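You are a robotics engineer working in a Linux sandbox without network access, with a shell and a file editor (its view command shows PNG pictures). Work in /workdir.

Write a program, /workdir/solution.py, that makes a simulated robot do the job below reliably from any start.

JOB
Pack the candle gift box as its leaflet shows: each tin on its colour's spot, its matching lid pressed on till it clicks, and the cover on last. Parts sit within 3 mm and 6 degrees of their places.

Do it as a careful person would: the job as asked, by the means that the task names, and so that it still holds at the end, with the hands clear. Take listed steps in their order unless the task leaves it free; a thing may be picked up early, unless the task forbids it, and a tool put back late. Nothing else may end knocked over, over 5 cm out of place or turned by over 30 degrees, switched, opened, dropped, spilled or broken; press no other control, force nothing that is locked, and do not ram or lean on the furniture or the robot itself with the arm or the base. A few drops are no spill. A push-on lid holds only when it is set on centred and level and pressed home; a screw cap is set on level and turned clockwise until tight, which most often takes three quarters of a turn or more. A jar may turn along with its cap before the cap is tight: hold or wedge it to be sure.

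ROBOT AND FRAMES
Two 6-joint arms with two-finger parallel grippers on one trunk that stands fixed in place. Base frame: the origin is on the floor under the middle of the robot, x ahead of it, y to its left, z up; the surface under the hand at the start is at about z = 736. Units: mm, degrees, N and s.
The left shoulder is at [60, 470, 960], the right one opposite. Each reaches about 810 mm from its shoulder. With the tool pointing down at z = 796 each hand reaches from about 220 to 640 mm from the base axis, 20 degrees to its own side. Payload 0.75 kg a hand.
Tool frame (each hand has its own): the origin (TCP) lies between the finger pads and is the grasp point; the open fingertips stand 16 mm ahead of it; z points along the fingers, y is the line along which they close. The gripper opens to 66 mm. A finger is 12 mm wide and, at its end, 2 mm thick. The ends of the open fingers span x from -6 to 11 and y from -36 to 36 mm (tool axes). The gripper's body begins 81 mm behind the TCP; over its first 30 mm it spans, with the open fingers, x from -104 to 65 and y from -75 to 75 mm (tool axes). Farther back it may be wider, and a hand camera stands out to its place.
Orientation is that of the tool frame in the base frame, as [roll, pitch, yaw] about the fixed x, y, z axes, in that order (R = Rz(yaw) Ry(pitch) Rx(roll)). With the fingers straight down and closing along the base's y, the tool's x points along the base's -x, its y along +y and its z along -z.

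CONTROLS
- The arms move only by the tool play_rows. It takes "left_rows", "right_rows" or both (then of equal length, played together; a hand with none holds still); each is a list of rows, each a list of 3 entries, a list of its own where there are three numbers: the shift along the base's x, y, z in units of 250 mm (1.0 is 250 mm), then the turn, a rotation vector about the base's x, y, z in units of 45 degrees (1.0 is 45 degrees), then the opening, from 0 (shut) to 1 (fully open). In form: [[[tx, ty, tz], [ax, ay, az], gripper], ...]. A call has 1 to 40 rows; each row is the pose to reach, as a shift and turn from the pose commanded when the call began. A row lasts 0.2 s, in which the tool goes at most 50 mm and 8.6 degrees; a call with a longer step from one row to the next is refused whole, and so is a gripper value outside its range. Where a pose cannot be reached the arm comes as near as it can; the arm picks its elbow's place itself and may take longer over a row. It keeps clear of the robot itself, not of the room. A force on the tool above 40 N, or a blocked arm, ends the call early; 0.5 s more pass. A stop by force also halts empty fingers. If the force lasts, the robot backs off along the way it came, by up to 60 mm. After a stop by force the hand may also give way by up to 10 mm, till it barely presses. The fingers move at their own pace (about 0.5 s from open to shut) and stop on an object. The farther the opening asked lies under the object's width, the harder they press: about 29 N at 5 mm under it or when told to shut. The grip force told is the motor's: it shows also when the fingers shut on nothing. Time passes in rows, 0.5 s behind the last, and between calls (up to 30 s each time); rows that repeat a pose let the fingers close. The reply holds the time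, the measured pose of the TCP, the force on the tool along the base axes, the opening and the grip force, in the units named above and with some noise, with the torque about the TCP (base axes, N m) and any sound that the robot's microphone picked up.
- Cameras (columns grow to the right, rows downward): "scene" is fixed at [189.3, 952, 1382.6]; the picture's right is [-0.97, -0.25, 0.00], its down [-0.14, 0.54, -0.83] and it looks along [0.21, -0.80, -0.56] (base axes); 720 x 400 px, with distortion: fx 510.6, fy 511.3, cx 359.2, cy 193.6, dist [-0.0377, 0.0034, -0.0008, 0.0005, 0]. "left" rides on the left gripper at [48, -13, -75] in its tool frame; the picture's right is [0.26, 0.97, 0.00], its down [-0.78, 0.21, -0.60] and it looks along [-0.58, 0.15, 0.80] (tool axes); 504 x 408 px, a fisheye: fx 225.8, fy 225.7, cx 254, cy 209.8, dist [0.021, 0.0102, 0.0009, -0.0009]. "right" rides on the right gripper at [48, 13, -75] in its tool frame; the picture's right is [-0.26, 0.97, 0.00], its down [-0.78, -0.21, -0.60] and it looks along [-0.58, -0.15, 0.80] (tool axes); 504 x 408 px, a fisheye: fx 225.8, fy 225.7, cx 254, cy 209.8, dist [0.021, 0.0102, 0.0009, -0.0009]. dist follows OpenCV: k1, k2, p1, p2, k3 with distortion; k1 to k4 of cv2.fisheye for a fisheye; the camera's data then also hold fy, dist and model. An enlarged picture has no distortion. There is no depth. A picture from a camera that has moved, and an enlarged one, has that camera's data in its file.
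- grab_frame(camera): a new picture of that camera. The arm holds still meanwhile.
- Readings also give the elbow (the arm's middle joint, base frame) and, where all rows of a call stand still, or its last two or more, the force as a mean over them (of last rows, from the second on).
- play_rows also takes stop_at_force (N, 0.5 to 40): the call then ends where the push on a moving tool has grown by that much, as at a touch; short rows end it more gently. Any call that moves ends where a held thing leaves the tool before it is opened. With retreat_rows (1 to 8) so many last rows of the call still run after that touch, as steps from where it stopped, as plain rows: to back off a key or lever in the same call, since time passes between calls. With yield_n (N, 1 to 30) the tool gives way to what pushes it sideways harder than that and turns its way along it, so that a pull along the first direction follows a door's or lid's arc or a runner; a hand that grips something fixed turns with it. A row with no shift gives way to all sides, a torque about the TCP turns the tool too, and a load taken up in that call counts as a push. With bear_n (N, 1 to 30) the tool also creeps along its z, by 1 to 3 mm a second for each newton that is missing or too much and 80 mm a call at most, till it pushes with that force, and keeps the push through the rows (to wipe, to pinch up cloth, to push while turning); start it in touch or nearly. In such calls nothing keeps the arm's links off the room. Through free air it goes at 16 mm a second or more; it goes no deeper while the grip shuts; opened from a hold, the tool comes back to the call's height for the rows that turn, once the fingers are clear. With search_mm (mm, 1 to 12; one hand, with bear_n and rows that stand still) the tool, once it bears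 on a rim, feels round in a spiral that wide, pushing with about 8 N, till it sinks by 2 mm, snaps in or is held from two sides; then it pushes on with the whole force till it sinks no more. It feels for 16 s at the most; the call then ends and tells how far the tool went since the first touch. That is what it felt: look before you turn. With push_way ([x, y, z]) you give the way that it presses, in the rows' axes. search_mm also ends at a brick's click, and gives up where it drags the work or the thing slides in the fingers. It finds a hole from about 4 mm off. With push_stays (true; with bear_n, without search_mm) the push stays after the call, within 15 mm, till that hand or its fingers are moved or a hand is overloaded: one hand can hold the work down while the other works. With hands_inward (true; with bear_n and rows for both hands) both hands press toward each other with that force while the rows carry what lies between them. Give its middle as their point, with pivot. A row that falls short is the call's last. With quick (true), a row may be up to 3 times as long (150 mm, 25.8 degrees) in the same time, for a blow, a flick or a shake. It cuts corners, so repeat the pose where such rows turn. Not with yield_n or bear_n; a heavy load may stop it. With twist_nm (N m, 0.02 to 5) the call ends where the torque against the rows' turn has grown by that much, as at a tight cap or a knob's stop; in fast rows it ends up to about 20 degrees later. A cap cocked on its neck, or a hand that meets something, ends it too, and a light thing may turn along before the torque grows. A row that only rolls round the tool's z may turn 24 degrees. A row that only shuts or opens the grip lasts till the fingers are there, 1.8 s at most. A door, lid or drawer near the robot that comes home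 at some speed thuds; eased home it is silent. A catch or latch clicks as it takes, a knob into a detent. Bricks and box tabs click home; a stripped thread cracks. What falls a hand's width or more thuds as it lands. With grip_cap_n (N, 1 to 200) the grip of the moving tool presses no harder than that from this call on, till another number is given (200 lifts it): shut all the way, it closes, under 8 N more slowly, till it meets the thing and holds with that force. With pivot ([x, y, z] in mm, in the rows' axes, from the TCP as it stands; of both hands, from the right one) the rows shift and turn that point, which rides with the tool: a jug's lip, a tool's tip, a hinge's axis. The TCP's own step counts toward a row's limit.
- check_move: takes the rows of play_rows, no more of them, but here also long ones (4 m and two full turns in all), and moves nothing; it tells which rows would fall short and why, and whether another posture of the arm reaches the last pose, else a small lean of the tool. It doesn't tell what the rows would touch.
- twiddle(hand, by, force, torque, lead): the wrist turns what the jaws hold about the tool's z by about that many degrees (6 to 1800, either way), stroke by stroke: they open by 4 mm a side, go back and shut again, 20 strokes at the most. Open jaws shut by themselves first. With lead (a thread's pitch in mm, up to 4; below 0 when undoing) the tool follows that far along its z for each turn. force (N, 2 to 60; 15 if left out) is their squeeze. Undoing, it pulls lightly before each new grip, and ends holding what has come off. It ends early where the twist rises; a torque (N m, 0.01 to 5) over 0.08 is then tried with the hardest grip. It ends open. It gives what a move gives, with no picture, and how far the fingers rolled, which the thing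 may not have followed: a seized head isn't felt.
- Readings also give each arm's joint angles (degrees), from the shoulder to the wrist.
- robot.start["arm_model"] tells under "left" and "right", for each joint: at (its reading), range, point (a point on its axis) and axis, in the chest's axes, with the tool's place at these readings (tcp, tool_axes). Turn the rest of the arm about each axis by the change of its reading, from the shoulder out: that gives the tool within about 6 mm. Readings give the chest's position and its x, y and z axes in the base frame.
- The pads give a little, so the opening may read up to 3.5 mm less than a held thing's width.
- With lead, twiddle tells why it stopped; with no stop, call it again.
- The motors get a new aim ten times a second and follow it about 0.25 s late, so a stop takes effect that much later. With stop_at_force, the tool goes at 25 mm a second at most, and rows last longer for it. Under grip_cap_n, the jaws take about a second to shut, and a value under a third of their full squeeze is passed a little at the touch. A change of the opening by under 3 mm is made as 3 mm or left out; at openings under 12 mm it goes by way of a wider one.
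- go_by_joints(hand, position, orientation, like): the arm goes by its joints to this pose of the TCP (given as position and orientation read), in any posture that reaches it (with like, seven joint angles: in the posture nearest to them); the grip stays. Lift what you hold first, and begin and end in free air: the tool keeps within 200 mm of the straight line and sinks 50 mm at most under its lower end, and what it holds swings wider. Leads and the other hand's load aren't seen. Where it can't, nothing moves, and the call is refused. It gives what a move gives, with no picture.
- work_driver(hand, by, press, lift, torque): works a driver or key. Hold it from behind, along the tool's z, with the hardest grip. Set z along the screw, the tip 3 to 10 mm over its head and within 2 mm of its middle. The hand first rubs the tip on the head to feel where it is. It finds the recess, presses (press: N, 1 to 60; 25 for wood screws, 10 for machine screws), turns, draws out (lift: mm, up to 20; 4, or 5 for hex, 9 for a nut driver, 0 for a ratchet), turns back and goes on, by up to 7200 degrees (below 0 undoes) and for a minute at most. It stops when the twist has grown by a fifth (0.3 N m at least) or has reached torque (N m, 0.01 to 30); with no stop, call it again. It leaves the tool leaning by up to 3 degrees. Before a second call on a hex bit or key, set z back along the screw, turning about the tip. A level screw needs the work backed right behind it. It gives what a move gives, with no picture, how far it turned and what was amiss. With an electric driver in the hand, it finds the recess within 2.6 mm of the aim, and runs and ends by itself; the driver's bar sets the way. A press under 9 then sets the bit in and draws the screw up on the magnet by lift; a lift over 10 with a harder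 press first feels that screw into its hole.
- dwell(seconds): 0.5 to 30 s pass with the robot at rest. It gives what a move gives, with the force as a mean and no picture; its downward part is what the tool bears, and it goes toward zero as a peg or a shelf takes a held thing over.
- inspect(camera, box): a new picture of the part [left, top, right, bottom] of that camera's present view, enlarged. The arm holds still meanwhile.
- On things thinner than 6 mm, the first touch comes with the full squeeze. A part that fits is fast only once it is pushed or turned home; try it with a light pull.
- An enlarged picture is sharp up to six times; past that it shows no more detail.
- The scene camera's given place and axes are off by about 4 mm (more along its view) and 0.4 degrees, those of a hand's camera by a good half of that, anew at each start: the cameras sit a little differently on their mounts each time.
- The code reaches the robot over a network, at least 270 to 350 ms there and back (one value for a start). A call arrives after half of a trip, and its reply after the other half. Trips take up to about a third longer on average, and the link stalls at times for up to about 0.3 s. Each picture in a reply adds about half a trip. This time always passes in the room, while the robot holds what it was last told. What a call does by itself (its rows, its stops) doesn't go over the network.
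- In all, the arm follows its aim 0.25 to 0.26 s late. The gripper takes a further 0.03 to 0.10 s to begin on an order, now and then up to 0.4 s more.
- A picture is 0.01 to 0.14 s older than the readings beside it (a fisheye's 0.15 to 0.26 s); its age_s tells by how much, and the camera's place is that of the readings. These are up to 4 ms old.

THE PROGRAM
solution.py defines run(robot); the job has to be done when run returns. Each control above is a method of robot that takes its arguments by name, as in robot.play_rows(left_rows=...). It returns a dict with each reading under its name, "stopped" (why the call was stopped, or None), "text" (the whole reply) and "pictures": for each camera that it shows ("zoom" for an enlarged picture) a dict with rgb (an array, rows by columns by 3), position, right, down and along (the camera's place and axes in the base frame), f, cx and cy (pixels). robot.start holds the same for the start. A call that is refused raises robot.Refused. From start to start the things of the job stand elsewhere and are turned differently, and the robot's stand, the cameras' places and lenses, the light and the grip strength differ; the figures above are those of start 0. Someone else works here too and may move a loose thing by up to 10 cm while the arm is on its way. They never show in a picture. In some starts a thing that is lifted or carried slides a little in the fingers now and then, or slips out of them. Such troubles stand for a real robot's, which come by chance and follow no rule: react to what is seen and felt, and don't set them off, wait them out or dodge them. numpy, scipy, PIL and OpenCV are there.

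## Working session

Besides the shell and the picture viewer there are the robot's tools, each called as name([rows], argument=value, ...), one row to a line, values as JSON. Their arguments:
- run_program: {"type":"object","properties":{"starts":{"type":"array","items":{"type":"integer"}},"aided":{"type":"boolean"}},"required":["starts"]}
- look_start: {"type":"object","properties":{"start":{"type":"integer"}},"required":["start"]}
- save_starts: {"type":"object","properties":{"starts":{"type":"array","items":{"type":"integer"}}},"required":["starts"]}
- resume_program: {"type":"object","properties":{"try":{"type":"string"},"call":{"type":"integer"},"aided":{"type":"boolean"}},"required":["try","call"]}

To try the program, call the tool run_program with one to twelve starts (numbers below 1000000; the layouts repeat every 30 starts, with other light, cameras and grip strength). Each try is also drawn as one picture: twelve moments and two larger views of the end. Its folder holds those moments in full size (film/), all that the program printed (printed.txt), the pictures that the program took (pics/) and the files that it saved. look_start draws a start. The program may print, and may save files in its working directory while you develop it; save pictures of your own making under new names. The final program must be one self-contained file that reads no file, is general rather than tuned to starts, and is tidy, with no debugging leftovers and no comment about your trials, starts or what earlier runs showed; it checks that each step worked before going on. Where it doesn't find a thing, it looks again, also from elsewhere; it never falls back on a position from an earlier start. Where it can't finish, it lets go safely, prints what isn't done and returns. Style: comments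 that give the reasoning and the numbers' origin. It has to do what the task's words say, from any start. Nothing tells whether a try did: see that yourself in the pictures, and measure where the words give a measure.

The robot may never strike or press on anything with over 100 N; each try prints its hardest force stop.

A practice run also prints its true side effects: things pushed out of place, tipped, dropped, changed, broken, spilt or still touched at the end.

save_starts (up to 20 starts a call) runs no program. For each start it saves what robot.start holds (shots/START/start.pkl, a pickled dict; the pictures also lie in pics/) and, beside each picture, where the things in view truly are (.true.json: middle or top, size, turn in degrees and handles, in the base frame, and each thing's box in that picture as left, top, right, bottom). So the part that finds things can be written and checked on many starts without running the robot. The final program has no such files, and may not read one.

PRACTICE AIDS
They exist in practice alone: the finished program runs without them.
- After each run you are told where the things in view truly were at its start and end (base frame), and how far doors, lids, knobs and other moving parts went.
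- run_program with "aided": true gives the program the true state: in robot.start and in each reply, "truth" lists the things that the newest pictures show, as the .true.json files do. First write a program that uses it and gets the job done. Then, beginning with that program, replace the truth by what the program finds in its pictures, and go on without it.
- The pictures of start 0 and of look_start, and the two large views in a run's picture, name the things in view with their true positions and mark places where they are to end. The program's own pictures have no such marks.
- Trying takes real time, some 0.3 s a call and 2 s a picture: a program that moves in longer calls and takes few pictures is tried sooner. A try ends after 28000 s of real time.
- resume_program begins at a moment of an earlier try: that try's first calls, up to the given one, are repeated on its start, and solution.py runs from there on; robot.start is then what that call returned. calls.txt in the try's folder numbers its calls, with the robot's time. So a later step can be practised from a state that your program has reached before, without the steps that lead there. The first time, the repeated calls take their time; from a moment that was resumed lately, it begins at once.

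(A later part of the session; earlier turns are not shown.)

```bash
cd /workdir && cat src/40_world.py
```

```text
# ---------------------------------------------------------------- the estimate

def spread(x, y, z, rx, ry, rz):
    """Standard deviations of a pose, in mm and degrees."""
    return np.r_[x, y, z, radians([rx, ry, rz])]


class Body:
    """A rigid thing whose pose, in its parent's frame, is being estimated."""

    def __init__(self, name, solids, parent, local):
        self.name, self.parent, self.local = name, parent, local
        self.known = True
        self.worth = 40             # edge points
        self.play = np.zeros(6)     # how it may shift on its parent, unnoticed
        self.astray = False         # not where it was last seen, and not yet found again
        self.upset = False          # moved by chance, so that it may lie any way
        self.shape(solids)

    def shape(self, solids):
        self.solids = solids
        if solids:
            self.corners = np.vstack([s.corners for s in solids])
            self.low, self.high = self.corners.min(0), self.corners.max(0)
            self.middle = (self.low + self.high) / 2
            self.bounds = block(*zip(self.low, self.high), "blind")

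    @property
    def pose(self):
        return self.local if self.parent is None else self.parent.pose @ self.local

    def lineage(self):
        return [self] + (self.parent.lineage() if self.parent else [])

    def sensitivity(self, points, pulls):
        """How far points move along pulls (both in base axes) for each unknown."""
        T = self.pose
        return np.c_[pulls @ T[:3, :3], np.cross(points - T[:3, 3], pulls) @ T[:3, :3]]

    def correct(self, change):
        self.local = self.local @ pose(change[:3], rot(change[3:]))


PROFILE_STEP = 0.8                                  # px
PROFILE = (np.arange(10) - 4.5) * PROFILE_STEP      # across an edge
WINDOW = np.exp(-0.5 * (PROFILE / 2.4) ** 2)
WINDOW /= WINDOW.sum()
BLUR = np.exp(-0.5 * ((PROFILE[:, None] - PROFILE) / 0.85) ** 2)
BLUR /= BLUR.sum(1, keepdims=True)
# Brightness and two colour differences. Colour weighs more: shadows keep it.
FEATURES = np.array([[1 / 3, 1 / 3, 1 / 3], [1.1, -1.1, 0], [0.55, 0.55, -1.1]], np.float32).T
# What the model of an arm leaves unexplained in any one picture, from trial fits.
SLOP = spread(0.35, 0.35, 0.35, 0.07, 0.07, 0.07)


def share_found(found, pulls):
    """The share of a body's edge points that were found.

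    A long thing that has moved lengthwise still has its long edges in place, so the
    share may be little more than that of the edges across its worst direction.
    """
    ways, few = unit(pulls[:, :2]), 3 * np.eye(2)
    worst = eigvalsh(ways[found].T @ ways[found] + found.mean() * few, ways.T @ ways + few)[0]
    return min(found.mean(), 1.35 * worst)


class World:
    """One Kalman filter over the arms' errors and the poses of all things."""

    def __init__(self):
        self.cov = np.zeros((0, 0))
        self.nodes = []
        self.shifted = 0.0      # the sum of all corrections
        self.slop = SLOP
        self.table = self.add("table", [], None, flat(0, 0, TABLE_Z), spread(0, 0, 9, 0, 0, 0))

    def enrol(self, node, deviations):
        n = len(self.cov)
        self.cov = np.pad(self.cov, (0, len(deviations)))
        node.index = np.arange(n, len(self.cov))
        self.loosen(node, deviations)
        self.nodes.append(node)
        return node

    def add(self, name, solids, parent, local, deviations):
        return self.enrol(Body(name, solids, parent, local), deviations)

    def loosen(self, node, deviations):
        self.cov[node.index, node.index] += np.square(deviations)

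    def put(self, body, parent, deviations, local=None):
        """Start a body's estimate afresh, under a new parent."""
        body.local = inv(parent.pose) @ body.pose if local is None else local
        body.parent, body.known, body.astray, body.play = parent, True, False, deviations
        self.cov[body.index, :] = self.cov[:, body.index] = 0
        self.loosen(body, deviations)

    def snapshot(self):
        return self.cov.copy(), self.shifted, [dict(vars(node)) for node in self.nodes]

    def restore(self, snapshot):
        cov, self.shifted, states = snapshot
        self.cov = cov.copy()
        for node, fields in zip(self.nodes, states):
            vars(node).update(fields)

    def bodies(self):
        return [n for n in self.nodes if n.solids and all(each.known for each in n.lineage())]

    def cast(self, eye, rays, bodies=None):
        """Distance and paint of what each ray meets first."""
        depth = (self.table.local[2, 3] - eye[2]) / np.minimum(rays[:, 2], -1e-3)
        paint = np.tile(np.array(PAINT["table"], float), (len(rays), 1))
        for body in self.bodies() if bodies is None else bodies:
            T = body.pose
            origin, ways = apply(inv(T), eye), rays @ T[:3, :3]
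            near = np.flatnonzero(body.bounds.hit(origin, ways)[0] < depth)
            if not len(near):
                continue
            ways = ways[near]
            for solid in body.solids:
                t, normal = solid.hit(origin, ways)
                first = t < depth[near]
                met = near[first]
                depth[met], paint[met] = t[first], solid.paint
                # Upright faces are about 0.65 times as bright as level ones.
                paint[met, :3] *= (0.65 + 0.35 * np.maximum(normal[first] @ T[2, :3], 0))[:, None]
        return depth, paint

    def foretell(self, picture, camera):
        """The edge points that should show, each with the colours across it."""
        eye, to_camera = camera[:3, 3], inv(camera)
        bodies = self.bodies()
        points, ways, owner = [], [], []
        for i, body in enumerate(bodies):
            T = body.pose
            origin = apply(inv(T), eye)
            for solid in body.solids:
                p, w = solid.edges(origin)
                points.append(apply(T, p))
                ways.append(w @ T[:3, :3].T)
                owner.append(np.full(len(p), i))
        points, ways, owner = np.vstack(points), np.vstack(ways), np.concatenate(owner)
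        pixels = picture.project(apply(to_camera, points))
        keep = np.flatnonzero(picture.shows(pixels))
        distance = norm(points[keep] - eye, axis=1)
        keep = keep[self.cast(eye, unit(points[keep] - eye))[0] > distance - 0.4]
        along = picture.project(apply(to_camera, points[keep] + 0.1 * ways[keep])) - pixels[keep]
        across = unit(along)[:, ::-1] * (1, -1)
        # One point for each 4 px square and direction is all that a picture can tell apart.
        sector = np.arctan2(across[:, 1], across[:, 0]) % np.pi // (np.pi / 3)
        cell = np.c_[pixels[keep] // 4, sector] @ (1, 1000, 1000000)
        order = np.random.default_rng(0).permutation(len(keep))
        once = order[np.unique(cell[order], return_index=True)[1]]
        keep, across = keep[once], across[once]
        line = pixels[keep, None] + across[:, None] * PROFILE[:, None]
        paint = self.cast(eye, picture.rays(line).reshape(-1, 3) @ camera[:3, :3].T)[1]
        paint = paint.reshape(len(keep), len(PROFILE), 4)
        trust = paint[..., 3].min(1)
        gain = np.c_[trust, np.ones((len(keep), 2))][:, None]
        look = paint[..., :3] @ FEATURES
        look /= (look[..., 0] @ WINDOW + 15)[:, None, None]
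        half = len(PROFILE) // 2
        good = (trust > 0) & (norm(((look[:, half] - look[:, half - 1]) * gain[:, 0]), axis=1) > 0.2)
        keep = keep[good]
        return dict(number=keep, points=points[keep], pixels=pixels[keep], across=across[good],
                    look=BLUR @ look[good], gain=gain[good],
                    owners={b: owner[keep] == i for i, b in enumerate(bodies)
                            if (owner[keep] == i).any()})

    @staticmethod
    def match(picture, edges, reach):
        """For each edge point, its four best matches within reach: offsets (px), scores."""
        steps, width = int(reach / PROFILE_STEP) + 1, len(PROFILE)
        places = (np.arange(2 * steps + width) - steps - (width - 1) / 2) * PROFILE_STEP
        across = edges["across"][:, None]
        line = edges["pixels"][:, None] + across * places[:, None]
        along = across[..., ::-1] * (1, -1)
        seen = sum(picture.colours(line + along * s) for s in (-1, 0, 1)) / 3 @ FEATURES
        band = np.zeros((2 * steps + 1, len(places)), np.float32)
        for i in range(len(band)):
            band[i, i:i + width] = WINDOW
        mean = band @ seen
        level = mean[..., 0] + 15
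        power = (np.maximum(band @ seen ** 2 - mean ** 2, 0) * edges["gain"] ** 2).sum(2) / level ** 2
        tint = WINDOW @ edges["look"]
        shape = (edges["look"] - tint[:, None]) * edges["gain"]
        size = np.sqrt((shape ** 2).sum(2) @ WINDOW)[:, None]
        kernel = (shape * edges["gain"] * WINDOW[:, None]).astype(np.float32)
        product = sum(seen[:, i:i + len(band)] @ kernel[:, i, :, None] for i in range(width))[..., 0]
        likeness = np.maximum(product, 0) / level / size / np.sqrt(power + (0.22 * size) ** 2)
        off_colour = norm(mean[..., 1:] / level[..., None] - tint[:, None, 1:], axis=2)
        allowed = 0.16 + 0.3 * norm(tint[:, 1:], axis=1, keepdims=True)
        score = likeness ** 4 * np.exp(-0.5 * (off_colour / allowed) ** 2)
        score *= picture.shows(line[:, width // 2:width // 2 + len(band)])
        # The edge lies where the plain correlation peaks; a parabola gives the fraction.
        a, b, c = product[:, :-2], product[:, 1:-1], product[:, 2:]
        score = score[:, 1:-1] * ((b > a) & (b >= c))
        offset = np.arange(1 - steps, steps) + np.clip(
            0.5 * (c - a) / np.maximum(2 * b - a - c, 1e-9), -0.5, 0.5)
        best = np.argsort(-score, 1)[:, :4]
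        return (np.take_along_axis(offset, best, 1) * PROFILE_STEP,
                np.take_along_axis(score, best, 1))

    def jacobian(self, picture, lens, edges):
        """Pixels that each edge point moves across its edge, for each unknown."""
        camera, points = lens.pose, edges["points"]
        local = apply(inv(camera), points)
        pulls = np.stack([((picture.project(local + 0.01 * e) - edges["pixels"])
                           * edges["across"]).sum(1) / 0.01 for e in np.eye(3)], 1)
        pulls = edges["pulls"] = pulls @ camera[:3, :3].T
        J = np.zeros((len(points), len(self.cov)))
        for body, own in edges["owners"].items():
            for node in body.lineage():
                J[np.ix_(own, node.index)] += node.sensitivity(points[own], pulls[own])
        for node in lens.lineage():
            J[:, node.index] -= node.sensitivity(points, pulls)
        return J

    def shift(self, change):
        self.shifted = self.shifted + change
        for node in self.nodes:
            node.correct(change[node.index])

    def linearise(self, picture, slop, root, widest):
        """A picture's edges, their matches, and how the whitened unknowns move them."""
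        arm = picture.arm
        for each, q in picture.postures.items():
            each.q = q
        arm.tool.local = twisted(np.eye(4), slop * self.slop)
        edges = self.foretell(picture, arm.lens.pose)
        J = self.jacobian(picture, arm.lens, edges)
        edges["J"] = np.c_[J @ root, J[:, arm.tool.index] * self.slop]
        # An edge may miss by 0.8 px, and by the 0.4 mm that the models may be wrong.
        edges["slack"] = 0.8 + 0.4 * picture.focal[0] / norm(edges["points"] - arm.lens.pose[:3, 3], axis=1)
        edges["widths"] = np.clip(1.2 * norm(edges["J"], axis=1), 1.0, widest)
        edges["offsets"], edges["scores"] = self.match(picture, edges, 2 * edges["widths"].max() + 2)
        # Points of one body share their errors, so a body counts for so many at most.
        edges["share"] = np.ones(len(J))
        for body, own in edges["owners"].items():
            edges["share"][own] = min(1.0, body.worth / own.sum())
        return edges

    def observe(self, pictures, rounds=(14, 4, 2, 2), start=None):
        """Fit the estimate to pictures, matching edges within so many px in each round.

        start is how far the unknowns already are from the mean that goes with the
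        covariance. Gives (points foretold, share found) for each body in the last picture.
        """
        values, vectors = np.linalg.eigh(self.cov)
        root = (vectors * np.sqrt(np.maximum(values, 0)))[:, values > 1e-11]
        n = root.shape[1]
        state = np.zeros(n + 6 * len(pictures))
        if start is not None:
            state[:n] = np.linalg.pinv(root) @ start
        for widest in rounds:
            views = [self.linearise(picture, slop, root, widest)
                     for picture, slop in zip(pictures, state[n:].reshape(-1, 6))]
            J = np.c_[np.vstack([v["J"][:, :n] for v in views]), block_diag(*(v["J"][:, n:] for v in views))]
            offsets, scores, widths, share, slack = (np.concatenate([v[key] for v in views])
                                                     for key in ("offsets", "scores", "widths", "share", "slack"))
            step = np.zeros_like(state)
            # Matches are weighed by their nearness, ever more narrowly.
            while widths.max() > 0.4:
                miss = offsets - (J @ step)[:, None]
                vote = scores * np.exp(-0.5 * (miss / np.maximum(widths, 0.6 * slack)[:, None]) ** 2)
                total = vote.sum(1) + 1e-12
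                weight = share * total / (total + 0.25) / np.maximum(0.42 * slack, 0.6 * widths) ** 2
                information = np.eye(len(state)) + J.T @ (J * weight[:, None])
                step = np.linalg.solve(information,
                                       J.T @ (weight * (vote * offsets).sum(1) / total) - state)
                widths = widths * 0.8
            state += step
            self.shift(root @ step[:n])
            if np.abs(J @ step).max() < 2.5:
                break
        pictures[-1].arm.tool.local = twisted(np.eye(4), state[-6:] * self.slop)
        self.cov = root @ inv(information)[:n, :n] @ root.T
        miss = offsets - (J @ step)[:, None]
        found = ((np.abs(miss) < slack[:, None]) & (scores > 0.2)).any(1)[-len(views[-1]["J"]):]
        self.last = (views[-1], offsets[-len(found):], scores[-len(found):], miss[-len(found):], found)  # DEV
        return {b: (int(own.sum()), share_found(found[own], views[-1]["pulls"][own]))
                for b, own in views[-1]["owners"].items()}
```

```bash
cd /workdir && cat src/60_sight.py src/65_scene.py
```

```text
# ---------------------------------------------------------------- finding things

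MAP_STEP = 3.0                               # mm a cell of the search maps
MAP_LOW, MAP_HIGH = (120, -620), (920, 720)  # all that either arm can reach
FLATTEST = np.sin(radians(21))               # a flatter view cannot place a thing that lies flat


def paint_maps(rgb, shade):
    hue, saturation, value = cv2.split(cv2.cvtColor(np.float32(rgb / 255), cv2.COLOR_RGB2HSV))
    return {name: ((hue - h0) % 360 <= h1 - h0) & (saturation >= s0) & (saturation <= s1)
            & (value >= shade * v0) & (value <= v1 + 0.01) for name, (h0, h1, s0, s1, v0, v1) in HUES.items()}


def sample(image, pixels):
    return cv2.remap(image, np.float32(pixels), None, cv2.INTER_LINEAR)


class Search:
    """Looks for things that stand anywhere on the table in one picture, by their paints."""

    def __init__(self, world, picture, shade=1.0):
        self.world, self.picture, self.camera = world, picture, picture.camera
        self.layers, self.maps = {}, {}
        rows, columns = picture.rgb.shape[:2]
        pixels = np.stack(np.meshgrid(np.arange(1, columns, 3), np.arange(1, rows, 3)), -1)
        depth, paint = self.draw(pixels)
        self.depth, paint = (cv2.resize(np.float32(a), (columns, rows), interpolation=cv2.INTER_NEAREST)
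                             for a in (depth * picture.shows(pixels), paint))
        # Paint that a known thing accounts for counts neither for nor against.
        foretold = paint_maps(paint[..., :3] * (paint != PAINT["table"]).any(-1, keepdims=True), shade)
        self.votes = {}
        for name, there in paint_maps(cv2.GaussianBlur(picture.rgb, (0, 0), 0.8), shade).items():
            new = 1 - cv2.dilate(np.uint8(foretold[name]), np.ones((5, 5)))
            self.votes[name] = np.float32(np.where(there, new, -1.0))
        self.cells = np.stack(np.meshgrid(*(np.arange(a, b, MAP_STEP) for a, b in zip(MAP_LOW, MAP_HIGH)),
                                          indexing="ij"), -1)

    def draw(self, pixels, bodies=None):
        rays = self.picture.rays(pixels).reshape(-1, 3) @ self.camera[:3, :3].T
        depth, paint = self.world.cast(self.camera[:3, 3], rays, bodies)
        return depth.reshape(pixels.shape[:2]), paint.reshape(*pixels.shape[:2], 4)

    def pixels(self, points):
        """Where points show; off the picture if a known thing hides them."""
        local = apply(inv(self.camera), points)
        pixels = self.picture.project(local)
        pixels[sample(self.depth, pixels) < norm(local, axis=-1) - 8] = -9
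        return pixels

    def map(self, paint, z, upright):
        """Seen from above at a height: 1 where the paint is, -1 where not, 0 if hidden."""
        if z not in self.layers:
            points = np.dstack([self.cells, np.full(self.cells.shape[:2], self.world.table.local[2, 3] + z)])
            self.layers[z] = self.pixels(points)
            if not upright:
                self.layers[z][unit(points - self.camera[:3, 3])[..., 2] > -FLATTEST] = -9
        if (paint, z) not in self.maps:
            self.maps[paint, z] = np.pad(sample(self.votes[paint], self.layers[z]), 70)
        return self.maps[paint, z]

    def candidates(self, body, yaws, count):
        """The best places on the table for a body."""
        groups, (nx, ny) = probes(body), self.cells.shape[:2]
        scores = np.zeros((len(yaws), nx, ny), np.float32)
        for score, yaw in zip(scores, yaws):
            for paint, sign, points in groups:
                steps = (apply(flat(0, 0, 0, yaw), points)[:, :2] / MAP_STEP).round().astype(int) + 70
                votes = sum(self.map(paint, z, body.kind == "leaflet")[i:i + nx, j:j + ny]
                            for (i, j), z in zip(steps, points[:, 2]))
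                score += votes * (sign / len(points) / len(groups))
            score[:] = cv2.GaussianBlur(score, (0, 0), 0.8)
        found = []
        while len(found) < count and scores.max() > 0.5:
            k, i, j = np.unravel_index(scores.argmax(), scores.shape)
            found.append(flat(*self.cells[i, j], 0, yaws[k]))
            scores[:, norm(self.cells - self.cells[i, j], axis=2) < 40] = 0
        return found

    def likeness(self, body, local):
        """How well a drawing of a round thing at about this pose fits the picture."""
        ghost = Body(body.name, body.solids, self.world.table, local)
        middle = apply(inv(self.camera) @ ghost.pose, ghost.middle)
        half = int(42 * self.picture.focal[0] / norm(middle)) + 4
        span = np.arange(-half, half + 1)
        pixels = self.picture.project(middle) + np.stack(np.meshgrid(span, span), -1)
        paint = self.draw(pixels[4:-4, 4:-4], [ghost])[1]
        drawn = cv2.GaussianBlur(np.float32(paint[..., :3] @ FEATURES), (0, 0), 1.0)
        return cv2.matchTemplate(self.picture.colours(pixels) @ FEATURES, drawn, cv2.TM_CCOEFF_NORMED).max()

    def find(self, body, twins):
        """A pose for the body, or None. A tin and the lid of its colour are twins."""
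        if not body.colour:
            # The leaflet faces the robot; of the others only the box has a front and a back.
            reach = {"box": 180, "leaflet": 24}.get(body.kind, 90)
            return next(iter(self.candidates(body, np.arange(-reach, reach, 4.0) - 90, 1)), None)
        best, eye = (0.6, None), self.camera[:3, 3] - self.world.table.local[:3, 3]
        for local in self.candidates(body, [0.0], 3):
            # The twin's top, on the same line of sight, must explain the picture less well.
            ray = local[:3, 3] + UP * body.high[2] - eye
            rivals = [self.likeness(twin, flat(*(eye + ray * (twin.high[2] - eye[2]) / ray[2])[:2]))
                      for twin in twins]
            fit = self.likeness(body, local)
            if fit > max([best[0]] + rivals):
                best = (fit, local)
        return best[1]


def painted_points(body, random):
    """Points spread evenly over the telling paints of a body: (paint, points, normals)."""
    found = {}
    for way in unit(random.normal(size=(80, 3))):
        eye = body.middle + 1e4 * way
        disc = unit(np.cross(way, random.normal(size=(150, 3)))) * np.sqrt(random.random((150, 1)))
        rays = unit(body.middle + disc * norm(body.high - body.middle) - eye)
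        hits = [solid.hit(eye, rays) for solid in body.solids]
        nearest = np.min([t for t, _ in hits], 0)
        for solid, (t, normal) in zip(body.solids, hits):
            met = (t == nearest) & np.isfinite(t)
            if solid.name in HUES:
                found.setdefault(solid.name, []).append(np.c_[eye + rays[met] * t[met, None], normal[met]])
    every = sum(len(rows) for parts in found.values() for rows in parts) // 300 + 1
    return [(name, *np.hsplit(np.vstack(parts)[::every], 2)) for name, parts in found.items()]


def find_fallen(world, body, pictures):
    """The poses, any way up, that best lay a body's paints on what several pictures show.

    Random poses are bred: the best are kept and varied by less and less. Gives pairs of
    score and pose; the score is 1 if all of the paint is seen in all of the pictures.
    """
    random = np.random.default_rng(0)
    searches, patches = [Search(world, p, shade=0.55) for p in pictures], painted_points(body, random)

    def lowest(turns):
        return world.table.local[2, 3] - (turns[:, 2] @ (body.corners - body.middle).T).min(1)

    def rate(places, turns, blur):
        score, area = np.zeros((2, len(places)))
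        for search, (name, points, normals) in itertools.product(searches, patches):
            points = (points - body.middle) @ turns.transpose(0, 2, 1) + places[:, None]
            sight = search.camera[:3, 3] - points
            facing = np.maximum((normals @ turns.transpose(0, 2, 1) * sight).sum(2), 0) / norm(sight, axis=2) ** 3
            # Print and shadow hide some paint, so missing paint counts only half.
            votes = cv2.GaussianBlur(np.maximum(search.votes[name], -0.5), (0, 0), blur)
            score += (facing * sample(votes, search.pixels(points))).sum(1)
            area += facing.sum(1)
        return score, area

    seeds = []
    for search in searches:
        pixels = np.argwhere(np.max([search.votes[name] for name, _, _ in patches], 0) > 0)[:, ::-1]
        rays = search.picture.rays(random.permutation(pixels)[:1500]) @ search.camera[:3, :3].T
        seeds += [(search.camera[:3, 3], ray) for ray in rays if ray[2] < -FLATTEST]
    if len(seeds) < 60:
        return []
    # The first poses rest on a face, with some painted point on a line of sight to that paint.
    # Half of them stay flat on the table, the others are free to lie on other things.
    count = 6000
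    eyes, rays = random.choice(seeds, count).transpose(1, 0, 2)
    grounded = random.random(count) < 0.5
    turns = Rotation.from_euler("xz", np.c_[random.integers(0, 4, count) * np.pi / 2, random.uniform(0, 7, count)])
    painted = turns.apply(random.choice(np.vstack([points for _, points, _ in patches]), count) - body.middle)
    heights = lowest(turns.as_matrix()) + random.uniform(0, 50, count) * ~grounded + painted[:, 2]
    places = eyes + rays * ((heights - eyes[:, 2]) / rays[:, 2])[:, None] - painted
    directions = unit(np.vstack([np.eye(3), -np.eye(3), list(itertools.product(both(1), repeat=3))]))
    for scale in np.geomspace(1, 0.04, 22):
        matrices = turns.as_matrix()
        places[:, 2] = np.maximum(places[:, 2] * ~grounded, lowest(matrices))
        score, area = rate(places, matrices, 0.7 + 3 * scale)
        # Poses that point different ways are bred apart, so that none dies out early.
        order = np.argsort(-score)
        breeds = (2 * (matrices[:, :, 2] @ directions.T).argmax(1) + grounded)[order]
        best = [order[breeds == breed][:4] for breed in np.unique(breeds)]
        result = [(score[i] / (area[i] + 1e-12), pose(places[i], matrices[i]) @ pose(-body.middle))
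                  for i, *_ in best]
        kept = np.concatenate(best)
        parents = np.tile(kept, 12)
        noise = random.normal(size=(len(parents), 6)) * scale * np.repeat(np.linspace(0, 1, 12), len(kept))[:, None]
        places, grounded = places[parents] + 16 * noise[:, :3], grounded[parents]
        noise[grounded, 3:5] = 0
        turns = Rotation.from_rotvec(0.4 * noise[:, 3:]) * turns[parents]
    return sorted(result, key=lambda each: -each[0])
# ---------------------------------------------------------------- keeping track

# A thing counts as seen when this share of its foretold edges is there. Tins mirror
# and carry print, and card differs little from the wooden rack, so less is asked of them.
SEEN_SHARE = {"tin": 0.45, "candle": 0.45, "lid": 0.6, "divider": 0.3, "matchbox": 0.42, "leaflet": 0.4}
USUAL_SHARE = 0.5
FIXED = np.zeros(6)
IN_RACK = spread(0.7, 0.3, 0.2, 1, 0, 0.1)  # a divider's play in its groove
DRIFT = spread(0.15, 0.15, 0, 0, 0, 0.05)   # of a thing on the table, from picture to picture


def standing(body):
    """The doubt about a thing that stands on the table; round ones have no turn."""
    return spread(4, 4, 0, 0, 0, 0 if body.colour else 2.5)


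def anyhow(body):
    """The doubt about a thing that may lie any way."""
    return spread(3, 3, 3, 4, 4, 0) if body.colour else spread(3, 3, 3, 3, 2, 2)


def borne_out(body, report, points=12, rigour=1.0):
    count, share = report.get(body, (0, 0))
    return count >= points and share >= rigour * SEEN_SHARE.get(body.kind, USUAL_SHARE)


class Scene:
    """The arms, the kit and the estimate, kept up to date picture by picture."""

    def __init__(self, robot):
        self.robot, self.world = robot, World()
        self.table = self.world.table
        self.arms = {hand: Arm(robot, self.world, hand) for hand in HANDS}
        self.things = []
        self.box = self.thing("box", "box", box_solids())
        self.box.tops = {c: BOX_FLOOR for c in COLOURS}     # the height at which each colour shows
        self.cover = self.thing("cover", "cover", cover_solids())
        self.leaflet = self.thing("leaflet", "leaflet", leaflet_solids())
        self.rack = self.thing("rack", "rack", rack_solids())
        self.matchbox = self.thing("matchbox", "matchbox", matchbox_solids())
        self.lids = {c: self.thing(c + " lid", "lid", lid_solids(c), c) for c in COLOURS}
        self.tins = {c: self.thing(c + " tin", "tin", tin_solids(c), c) for c in COLOURS}
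        short = divider_solids(SHORT_HALF, [0], (14, DIVIDER_HEIGHT))
        self.dividers = [
            self.thing("long divider", "divider", divider_solids(LONG_HALF, both(PITCH / 2), (0, 13.5))),
            self.thing("first short divider", "divider", short),
            self.thing("second short divider", "divider", short)]
        for divider, y in zip(self.dividers, RACK_SLOTS):
            self.world.put(divider, self.rack, IN_RACK, flat(0, y, RACK_FLOOR))
        self.report = {}
        self.leaflet.worth = 3      # only an obstacle, and only roughly modelled
        # Till the arms are calibrated the filter is kept several times looser, so that an
        # early error cannot lock in. The pictures are kept to be fitted all at once.
        self.prior, self.album = self.world.cov.copy(), []
        self.world.slop, self.drift = 6 * SLOP, 8 * DRIFT

    def thing(self, name, kind, solids, colour=None):
        body = self.world.add(name, solids, self.table, np.eye(4), FIXED)
        body.kind, body.colour, body.known = kind, colour, False
        self.things.append(body)
        return body

    def packed(self, body):
        """A tin hides its spot, and any part darkens its compartment."""
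        if body.colour and self.box.tops[body.colour] == BOX_FLOOR:
            self.box.tops[body.colour] = BOX_FLOOR + TIN_TOP
            self.box.solids.append(shade_solid(*SPOTS[body.colour], PITCH / 2, PITCH / 2))

    def closed(self, tin, lid):
        """Once a lid has clicked, it and its tin are one thing: a candle."""
        self.things.remove(lid)
        lid.known, tin.kind = False, "candle"
        tin.shape(tin.solids + lid_solids(lid.colour, LID_SEAT))

    def seen(self, body, rigour=1.0):
        """Whether the last picture bore out where the body is thought to be."""
        if body.parent is self.rack:    # it may lean by 10 degrees; the fingers will right it
            return self.seen(self.rack, rigour)
        return borne_out(body, self.report, 12, rigour) or any(
            borne_out(tin, self.report, 25) for tin in self.tins.values() if tin.parent is body)

    def missed(self, body):
        return body in self.things and self.report.get(body, (0, 0))[0] >= 25 and body.worth > 0 and not self.seen(body)

    def take(self, arm, data):
        picture = Picture(arm, data)
        arm.refine(picture.read @ inv(arm.mount))
        picture.postures = {each: each.q for each in self.arms.values()}
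        return picture

    def look(self, arm):
        """Take a picture with a hand's camera and bring the estimate up to date."""
        return self.digest(self.take(arm, self.robot.grab_frame(camera=arm.hand)["pictures"][arm.hand]))

    def peer(self, arm, points):
        """The same with an enlarged picture of some points far off; nothing is searched for."""
        wide = Picture(arm, self.robot.start["pictures"][arm.hand])
        pixels = wide.project(apply(inv(arm.lens.pose), points))
        half = np.clip(np.ptp(pixels, axis=0).max() / 2 + 12, 55, 150)
        middle = np.clip((pixels.min(0) + pixels.max(0)) / 2, half, np.array(wide.rgb.shape[1::-1]) - half)
        box = [int(v) for v in np.r_[middle - half, middle + half]]
        picture = self.take(arm, self.robot.inspect(camera=arm.hand, box=box)["pictures"]["zoom"])
        return self.digest(picture, search=False)

    def calibrate(self):
        """Fit the arms' errors and the layout to all pictures so far, afresh."""
        world = self.world
        start = world.shifted * (np.diag(self.prior) > 0)
        world.cov, world.slop, self.drift = self.prior.copy(), SLOP, DRIFT
        for body in self.things:
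            if body.known and body.parent is self.table:
                world.loosen(body, 20 * body.play)
        self.report = world.observe(self.album, (8, 5, 3, 2, 1.5), start)
        self.album = None

    def digest(self, picture, search=True):
        world = self.world
        if self.album is not None:
            self.album.append(picture)
            world.loosen(picture.arm.lens, spread(1, 1, 1, 0, 0, 0))
        for body in self.things:
            if body.known and body.parent in (self.table, self.box) and body.kind != "divider":
                world.loosen(body, self.drift * (body.play > 0))
        before = world.snapshot()
        self.report = world.observe([picture])
        # What carries other things comes first: they may only have moved along with it.
        for rank in (True, False):
            nudged = [b for b in self.things if self.missed(b) and b.play.any()
                      and (b in (self.box, self.rack)) == rank and not self.missed(b.parent)]
            if nudged:
                before = self.refit(picture, nudged, before, 2)
        slid = [arm.held for arm in self.arms.values() if self.missed(arm.held)]
        before = self.refit(picture, slid, before, 4)
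        if search:
            wanted = [b for b in self.things if b.kind != "divider" and b.parent is self.table
                      and not self.seen(b) and (b.astray or self.missed(b) or not b.known)]
            # Big things first: they steady the estimate, and they hide the spots and the
            # drawings that could be taken for tins or lids.
            places = {}
            for group in ([b for b in wanted if not b.colour], [b for b in wanted if b.colour]):
                if group:
                    self.seek(picture, group, places, before)
            for body in self.things:
                body.astray = self.missed(body) or body.astray and not self.seen(body)
        picture.camera = picture.arm.lens.pose
        return picture

    def refit(self, picture, group, before, freedom):
        """Fit again with these bodies free to have shifted; keep that for those it helps."""
        world, now = self.world, self.world.snapshot()
        while group:
            world.restore(before)
            for body in group:
                world.loosen(body, freedom * body.play)
            loose = world.snapshot()
            report = world.observe([picture], (12 * freedom, 8, 3, 2))
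            helped = [b for b in group if borne_out(b, report) and report[b][1] > self.report[b][1] + 0.2]
            if helped == group:
                note('REFIT', freedom, [(b.name, self.report[b], report[b]) for b in group])  # DEV
                self.report = report
                return loose
            group = helped
        world.restore(now)
        return before

    def gauge(self, body, pictures):
        """Where on its parent pictures put a body that is left free, or None if nowhere."""
        now = self.world.snapshot()
        self.world.loosen(body, anyhow(body))
        report = self.world.observe(pictures, (20, 8, 3, 2))
        local = body.local
        self.world.restore(now)
        note('  gauge', report.get(body), tw(twist_to(np.eye(4), inv(body.local) @ local)))  # DEV
        return local if borne_out(body, report) else None

    def seek(self, picture, group, places, before):
        """Search for these bodies, and fit the picture again with those that prove true."""
        world, lens = self.world, picture.arm.lens
        old = {body: self.report[body][1] if self.missed(body) else 0 for body in group}
        now = world.snapshot()
        for body in group:
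            body.known = False
        picture.camera = lens.pose
        search = Search(world, picture)
        fresh = {body: search.find(body, [b for b in self.things if b.colour == body.colour and b is not body])
                 for body in group}
        fresh = {body: inv(lens.pose) @ self.table.pose @ local
                 for body, local in fresh.items() if local is not None and self.has_room(body, local)}
        world.restore(now)
        while fresh:
            world.restore(before)
            for body, in_view in {**places, **fresh}.items():
                self.introduce(body, lens.pose, in_view)
            report = world.observe([picture])
            false = [b for b in fresh if not borne_out(b, report) or report[b][1] < old[b] + 0.1]
            if not false:
                self.report = report
                places.update(fresh)
                note('FOUND', [(b.name, report[b]) for b in fresh])  # DEV
                return
            for body in false:
                del fresh[body]
        world.restore(now)

    def seek_fallen(self, body, pictures):
        """Search for a body that may lie any way up, or on others; gives a pose or None.

        Its paints propose poses, and its edges decide: a wrong pose finds a quarter of them.
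        """
        world, now = self.world, self.world.snapshot()

        def proposals():
            if body.known and not body.astray:
                yield body.pose
            body.known = False
            yield from [T for score, T in find_fallen(world, body, pictures)[:10] if score > 0.15]

        best = (0.33, None)
        for T in proposals():
            world.put(body, self.table, anyhow(body), inv(self.table.pose) @ T)
            world.observe(pictures, (16, 6, 3, 2))
            counts, shares = np.transpose([world.observe([p], (2,)).get(body, (0, 0)) for p in pictures])
            best = max(best, (counts @ shares / (counts.sum() + 20), body.pose), key=lambda each: each[0])
            world.restore(now)
            if best[0] > 0.6:
                break
        world.restore(now)
        note('FALLEN', body.name, len(pictures), best[0], best[1] is not None and (apply(best[1], body.middle), tilt_of(best[1])))  # DEV
        return best[1]

    def adopt(self, body, T, pictures):
        """Take a pose for the body's, and fit it to the pictures that it came from."""
        self.world.put(body, self.table, anyhow(body), inv(self.table.pose) @ T)
        self.report = self.world.observe(pictures, (6, 3, 2))
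        if body is self.matchbox and self.upside_down(pictures):
            body.local = body.local @ pose(UP * MATCHBOX_HEIGHT, rot((np.pi, 0, 0)))
        T, body.upset = body.local, False
        note('ADOPT', body.name, self.report.get(body), T[:3, 3], tilt_of(T))  # DEV
        if tilt_of(T) < 4 and T[2, 3] < 1.5:
            self.world.put(body, self.table, standing(body), flat(*T[:2, 3], 0, yaw_of(T)))

    def upside_down(self, pictures):
        """Both narrow sides of the matchbox are brown; only its lettering tells which is the top.

        The large letters darken the third of four even bands on its broad faces. A third
        difference picks that out from the shading. If no face shows, the upper side is the top.
        """
        T = self.matchbox.pose
        evidence = 0.03 * T[2, 2]
        for picture in pictures:
            eye, camera = picture.camera[:3, 3], inv(picture.camera)
            facing = unit(eye - apply(T, self.matchbox.middle)) @ T[:3, 1]
            bands = apply(T, [grid(range(-38, 39), [np.sign(facing) * MATCHBOX_HALF[1]], z)
                              for z in np.linspace(10, 32, 4)])
            sight = bands.reshape(-1, 3) - eye
            shown = (self.world.cast(eye, unit(sight))[0] > norm(sight, axis=1) - 1).reshape(4, -1).all(0)
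            light = np.log(picture.colours(picture.project(apply(camera, bands)))[..., 0] + 1)
            evidence += abs(facing) * np.mean((-1, 3, -3, 1) @ light * shown)
            note('PRINT', facing, shown.mean(), np.mean((-1, 3, -3, 1) @ light * shown))  # DEV
        return evidence < 0

    def has_room(self, body, local):
        """A tin or lid cannot stand on the table where something else does."""
        foot = apply(self.table.pose @ local, [5 * UP])
        return not body.colour or all(other.bounds.distance(apply(inv(other.pose), foot))[0] > 5
                                      for other in self.things if other.known and other.parent is self.table)

    def introduce(self, body, camera, in_view):
        """Stand a body on the table where the camera's line of sight to its top leads."""
        T, top = inv(self.table.pose) @ camera @ in_view, probes(body)[0][2].mean(0)
        eye = apply(inv(self.table.pose), camera[:3, 3])
        ray = apply(T, top) - eye
        place = eye + ray * (top[2] - eye[2]) / ray[2] - apply(flat(0, 0, 0, yaw_of(T)), top)
        self.world.put(body, self.table, standing(body), flat(*place[:2], 0, yaw_of(T)))
        body.upset = self.album is None and body.kind in GRIPS
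```

```bash
cd /workdir && cat src/70_plan.py
```

```text
# ---------------------------------------------------------------- planning

PAD = np.array([4.6, 0.0, 12.5])    # the middle of the fingertips' pads (tool axes)
VIEW_HEIGHT = 130.0                 # over the table; twice that of the tallest part
LEANS = (0, 10, 20, 27, 34, 40, 45, 50, 55, 60)
WIDEST_HEADING = 125                # degrees either way; keeps the last joint off its stop
LET_GO = 7.0                        # mm that the fingers open beyond a thing's width
UPRIGHT = 30                        # degrees of tilt up to which a thing is still taken from above
# Costs of moves. With an upright hand in the open a move costs about 2, with a lean of 45 degrees 10.
EASY, FAIR, HARD = 10, 16, 20
# On the next tables, things up to 82 mm tall stand from about 105 mm beside the kit.
ELBOW_ROOM, NEIGHBOURS_HEIGHT = 87.0, 95.0


class Grip(NamedTuple):
    point: tuple            # of the thing, between the pads
    width: float            # of the thing there
    gap: float              # of the fingers while they come down on it
    force: float = 200      # N; 200 is the full squeeze
    turn: tuple = (0, 0, 0)     # of the hand, from closing along the thing's y (degrees)
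    rise: float = 0.05      # mm higher for each degree of lean, as a corner of the tip dips
    leans: tuple = LEANS

    def held(self, lean):
        """Where the thing sits in the tool frame when taken with this lean."""
        axes = rot(radians(self.turn)) @ tool_axes(0, lean)
        return pose(PAD) @ inv(pose(self.point + UP * self.rise * lean, axes))


# Each is taken so high that the fingertips stay above the box's rim when it is in:
# a tin by its neck, the cover by the knot of its bow. The hollow matchbox gets a light grip.
GRIPS = {
    "divider": [Grip((-x, 0, 21.5), 3.0, 24) for x in (0, 20, 37)],
    "tin": [Grip((0, 0, 37.2), 2 * NECK_RADIUS, FULL_GAP)],
    "lid": [Grip((0, 0, 8.0), 2 * LID_RADIUS, FULL_GAP)],
    "candle": [Grip((0, 0, LID_SEAT + 8.0), 2 * LID_RADIUS, 60)],
    "matchbox": [Grip((-x, 0, 36.0), 2 * MATCHBOX_HALF[1], 38, 12) for x in (0, 20)],
    "cover": [Grip((0, 0, 42.0), 20.0, 42)],
}
WALL_GRIPS = [Grip((0, y, BOX_RIM - 6), 3.0, 20) for y in both(WELL_Y + 1.5)]


def side_grip(height, width, force=200, roll=0, leans=range(-180, 180, 5)):
    return Grip((0, 0, height), width, min(width + 20, FULL_GAP), force, (roll, 0, 0), 0, leans)


# A thing that has fallen over is taken round its middle, from any side; a tin also by its ends.
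SIDE_GRIPS = {
    "tin": [side_grip(22, 2 * TIN_RADIUS)] + [side_grip(TIN_TOP / 2, TIN_TOP, 12, r, [0]) for r in both(90)],
    "lid": [side_grip(LID_HEIGHT / 2, 2 * LID_RADIUS)],
    "matchbox": [side_grip(21, 2 * MATCHBOX_HALF[1], 12)] + [side_grip(21, MATCHBOX_HEIGHT, 12, r) for r in both(90)],
}


class Seat(NamedTuple):
    """Where a thing is to go."""
    parent: Body
    local: np.ndarray
    mouth: float = 0.0      # the height over the seat at which the thing begins to enter
    within: float = 3.0     # how well it must be lined up there
    proud: float = 2.5      # how far above the seat it may be found and still be in
    play: np.ndarray = FIXED
    middle: tuple = None    # where in the box it is to be centred, if nothing guides it there

    @property
    def pose(self):
        return self.parent.pose @ self.local

    def error(self, body, T):
        """How far a pose is off: sideways, in height (mm) and in turn (degrees)."""
        E = inv(self.pose) @ T
        shift = apply(T, body.middle) - apply(self.pose, body.middle)
        return norm(shift[:2]), shift[2], np.hypot(tilt_of(E), 0 if body.colour else wrap(yaw_of(E), 180))

    def takes(self, body, T):
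        side, height, turn = self.error(body, T)
        return side < 6 and abs(height) < self.proud + 1 and turn < 7


class Move(NamedTuple):
    """One handling of a thing; without a seat, just a way to hold it."""
    cost: float = np.inf
    arm: Arm = None
    grip: Grip = None
    held: np.ndarray = None
    seat: Seat = None


def skin(corners, step):
    """Points on the edges of a convex solid and on the lines across it."""
    corners = np.asarray(corners, float)
    points = np.vstack([np.linspace(a, b, int(2 * norm(b - a) / step) + 2)
                        for a, b in itertools.combinations(corners, 2)])
    return np.vstack([corners, points[np.unique(points // step, axis=0, return_index=True)[1]]])


CAMERA_BODY = ((22, 68), (-36, 36), (-115, -66))
HAND_SKIN = np.vstack([skin(list(itertools.product(*part)), 16) for part in (*PALM, CAMERA_BODY)])
FINGER_SKIN = np.vstack([skin(solid.corners, step) for solid, step in zip(finger_solids(1), (4, 10))])


def hand_points(gap):
    """Points on the hand, and the room that each needs: more, the farther from the tips."""
    finger = FINGER_SKIN + (0, gap / 2, 0)
    points = np.vstack([HAND_SKIN, finger, finger * (1, -1, 1)])
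    return points, 0.1 * (16 - points[:, 2])


def resting(T):
    """The nearest orientation in which one of a thing's axes is plumb."""
    axis = T[:3, np.abs(T[2, :3]).argmax()]
    turn = np.cross(axis * np.sign(axis[2]), UP)
    return rot(unit(turn) * np.arcsin(norm(turn))) @ T[:3, :3]


def laid(body, spot, axes):
    """The seat of a thing that lies on a spot of the table with these axes."""
    T = pose(matrix=axes) @ pose(-body.middle)
    return spot._replace(local=pose((*spot.local[:2, 3], -apply(T, body.corners)[:, 2].min())) @ T)


class Planner:
    """Chooses tool poses that an arm reaches and that touch nothing."""

    def __init__(self, scene):
        self.scene = scene
        self.ground = []
        self.lengthwise, self.ends = np.array([0.0, 1.0, 0.0]), both(np.inf)

    def map_table(self):
        """The table's edges are not known, but it must reach at least between the parts."""
        scene = self.scene
        corners = np.vstack([b.pose[:2, 3] for b in scene.things if b is not scene.leaflet])
        cells = grid(range(200, 700, 10), range(-300, 500, 10), 1)
        self.ground = cells[(cells @ ConvexHull(corners).equations.T).max(1) < 8, :2]
        oblong = (scene.box, scene.cover, scene.rack, scene.leaflet)
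        self.lengthwise = unit(sum(b.pose[:3, 0] * np.sign(b.pose[1, 0]) for b in oblong))
        kit = np.vstack([apply(b.pose, b.corners) for b in scene.things]) @ self.lengthwise
        self.ends = kit.min() - ELBOW_ROOM, kit.max() + ELBOW_ROOM

    def intrusion(self, points):
        """How deep points lie round the robot's stand (mapped with check_move) or the neighbours' things."""
        x, z, along = points[:, 0], points[:, 2], points @ self.lengthwise
        stand = np.minimum(175 - x, 840 - z)
        beside = np.minimum(np.maximum(self.ends[0] - along, along - self.ends[1]),
                            self.scene.table.local[2, 3] + NEIGHBOURS_HEIGHT - z)
        return max(0, stand.max(), beside.max())

    def room(self, points, needs, ignore=()):
        """The least room that these points have to spare from the table and the things."""
        needs = needs + np.zeros(len(points))
        least = (points[:, 2] - self.scene.table.local[2, 3] - needs).min()
        for body in self.scene.things:
            if body.known and body not in ignore:
                local = apply(inv(body.pose), points)
                near = body.bounds.distance(local) - needs < least
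                if near.any():
                    least = min(least, *((s.distance(local[near]) - needs[near]).min() for s in body.solids))
        return least

    def stance(self, arm, body, held, place, gap, margins=(1, 0.5)):
        """The best (cost, tool pose) for a thing, held so, to be at a place.

        The margin in room and reach lets a plan survive small changes; less than 1 costs extra.
        """
        points, needs = hand_points(gap)
        upper = points[:, 2] < 0
        # A round thing may be held from any side; the first is where the fingers close level.
        turns = degrees(np.arctan2(place[2, 1], place[2, 0] + 1e-6)) + np.arange(0, 360, 15)
        options = []
        for turn in turns if body.colour else (0, 180):
            tool = place @ flat(0, 0, 0, turn) @ inv(held)
            lean = 180 - tilt_of(tool)
            if abs(heading(tool)) < WIDEST_HEADING and arm.stretch(tool) < REACH[1] and lean < 66:
                # An upright hand that faces away from its shoulder is steadiest, a stretched arm least.
                x, y, _ = tool[:3, 3] - arm.shoulder
                cost = ((wrap(heading(tool) - degrees(np.arctan2(y, x))) / 90) ** 2 + (6 * tool[2, 1]) ** 2
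                        + (lean / 31) ** 2 + max(0, lean - 34) / 4 + (max(0, arm.stretch(tool) - 550) / 35) ** 2)
                options.append((cost, tool))
        best = (np.inf, None)
        for cost, tool in sorted(options, key=lambda option: option[0]):
            if cost < best[0] and abs(tool[2, 1]) < 0.55:
                placed = apply(tool, points)
                tips, rest = (self.room(placed[part], needs[part], [body]) for part in (~upper, upper))
                cost += max(0, 2.5 - tips) + max(0, 8 - rest) / 4 + self.intrusion(placed)
                for margin in margins:
                    if (cost + 10 * (1 - margin) < best[0] and min(tips, rest - 2) > 3 * margin - 4
                            and all(arm.reaches(raised(tool, h), 10 * margin) for h in (0, 55))):
                        best = (cost + 10 * (1 - margin), tool)
        return best

    def holds(self, body, place, grips=None, taking=True):
        """All ways to hold a thing at a place, the best first."""
        found = []
        for grip, lean in ((g, lean) for g in grips or GRIPS[body.kind] for lean in g.leans):
            held, gap = grip.held(lean), grip.gap if taking else grip.width + LET_GO
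            if min(solid.distance(apply(inv(held), HAND_SKIN)).min() for solid in body.solids) > 6:
                found += [Move(abs(grip.point[0]) / 15 + self.stance(arm, body, held, place, gap)[0], arm, grip, held)
                          for arm in self.scene.arms.values()]
        return sorted((hold for hold in found if hold.cost < np.inf), key=lambda hold: hold.cost)

    def join(self, body, holds, seat):
        """The best move that one of these holds also allows at a seat."""
        best = Move()
        for hold in holds:
            if hold.cost < best.cost:
                gap = hold.grip.gap if seat.parent is self.scene.table else hold.grip.width + LET_GO
                cost = hold.cost + self.stance(hold.arm, body, hold.held, seat.pose, gap)[0]
                if cost < best.cost:
                    best = hold._replace(cost=cost, seat=seat)
        return best

    def free_seats(self, body, near):
        """Seats on the table with room for a thing and the fingers, those nearest to some arms first."""
        table = self.scene.table
        others = [b for b in self.scene.things if b.known and b is not body and b.parent is table]
        (x, y, _), yaw = body.high, yaw_of(body.pose)
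        spine = apply(flat(0, 0, table.local[2, 3], yaw), grid(np.linspace(y - x, x - y, 5), [0], 7))
        points = (np.pad(self.ground, ((0, 0), (0, 1)))[:, None] + spine).reshape(-1, 3)
        room = np.min([(b.solids[0] if b.colour and tilt_of(b.pose) < 5 else b.bounds).distance(
            apply(inv(b.pose), points)) for b in others], 0).reshape(-1, 5).min(1)
        cells = self.ground[room > (y + 10 if body.colour else 1.4 * y + 10)]
        while len(cells):
            cell = cells[np.max([norm(cells - arm.shoulder[:2], axis=1) for arm in near], 0).argmin()]
            yield Seat(table, flat(*cell, 0, yaw))
            cells = cells[norm(cells - cell, axis=1) > 25]

    def deliver(self, body, seat, stops):
        """The move that takes a thing to its seat, or to a stop from where it can be taken on."""
        holds = self.holds(body, body.pose)
        best = self.join(body, holds, seat)
        # Passing a thing on is a second handling, so it must be well worth it.
        if holds and best.cost > 6:
            onward = self.holds(body, seat.pose, taking=False)
            for tried, stop in enumerate(stops):
                if tried >= (10 if best.cost < HARD else 60):
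                    break
                move = self.join(body, holds, stop)
                if move.cost + 2 < best.cost:
                    move = move._replace(cost=move.cost + 2 + self.join(body, onward, stop).cost)
                    best = min(best, move, key=lambda each: each.cost)
        return best

    def righting(self, body, place, moves, limit, spots=None):
        """The first of so many moves that stand a fallen thing up.

        One move swings the hand from leaning one way to leaning the other, which tips the
        thing by a quarter turn. It may first have to be laid so that this is enough, and
        before that be brought, as it lies, to where the hand has room to lean.
        """
        holds = [hold for hold in self.holds(body, place, SIDE_GRIPS[body.kind]) if hold.cost < limit]
        near = [arm for arm in self.scene.arms.values() if holds and arm is holds[0].arm]
        rests = {1: [np.eye(3)], 2: [rot((0, a, 0)) for a in both(np.pi / 2)], 3: [resting(place)]}[moves]
        for spot in holds and (spots or itertools.islice(self.free_seats(body, near), 0, 60, 3)):
            for rest, yaw in itertools.product(rests, [0] if moves == 1 and body.colour else range(0, 360, 45)):
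                seat = laid(body, spot, rot(UP * radians(yaw)) @ rest)
                move = self.join(body, holds, seat)
                if move.cost < limit and (moves == 1 or self.righting(body, seat.pose, moves - 1, FAIR, [spot]).arm):
                    return move
        return Move()

    def clearing(self, body):
        """The move that stands a fallen thing on the table, or is the first step to that."""
        holds = self.holds(body, body.pose) if tilt_of(body.pose) < UPRIGHT else []
        seats = itertools.islice(self.free_seats(body, self.scene.arms.values()), 30)
        plain = sorted((self.join(body, holds, seat) for seat in seats), key=lambda move: move.cost)
        rightings = (self.righting(body, body.pose, moves, limit)
                     for limit in (FAIR, np.inf) for moves in (1, 2, 3) if body.kind in SIDE_GRIPS)
        return next((move for move in itertools.chain(plain, rightings) if move.arm), Move())

    def viewpoint(self, arm, point, distance, lean, turn=0):
        """A tool pose that faces a point on the table from a distance, or None."""
        x, y, _ = point - arm.shoulder
        yaw = degrees(np.arctan2(y, x)) + turn
        above = flat(*point[:2], self.scene.table.local[2, 3] + VIEW_HEIGHT, yaw)
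        tool = pose(apply(above, (-distance, 0, 0)), tool_axes(yaw, lean))
        points, needs = hand_points(FULL_GAP)
        if abs(yaw) < WIDEST_HEADING and arm.reaches(tool, 10) and self.room(apply(tool, points), needs) > 20:
            return tool
        return None

    def route(self, arm, goal):
        """Poses that lead up, across and down to a goal, no higher than need be."""
        points, needs = hand_points(arm.gap)
        if arm.held:
            load = apply(arm.held.local, skin(arm.held.bounds.corners, 12))
            points, needs = np.vstack([points, load]), np.r_[needs, np.zeros(len(load))]
        start = arm.pose
        level = min(start[2, 3], goal[2, 3])

        def clear(T):
            placed = apply(T, points)
            return self.room(placed, needs, [arm.held]) > 14 and not self.intrusion(placed)

        for back, lift in sorted(itertools.product((0, 50, 100), range(0, 150, 15)), key=sum):
            ends = [raised(T, max(0, level + lift - T[2, 3])) for T in (start, goal)]
            vias = [ends[0]] + [pose((-back, 0, 0)) @ T for T in ends if back] + [ends[1]]
            way = [T for a, b in zip(vias, vias[1:]) for T in arm.line(a, b, 25)]
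            if all(map(arm.reaches, vias)) and all(map(clear, [ends[0]] + way)):
                vias.append(goal)
                return [b for a, b in zip([start] + vias, vias) if np.abs(a - b).max() > 1e-6]
        raise Trouble(f"the {arm.hand} arm has no clear way to {goal[:3, 3].round()}")
```

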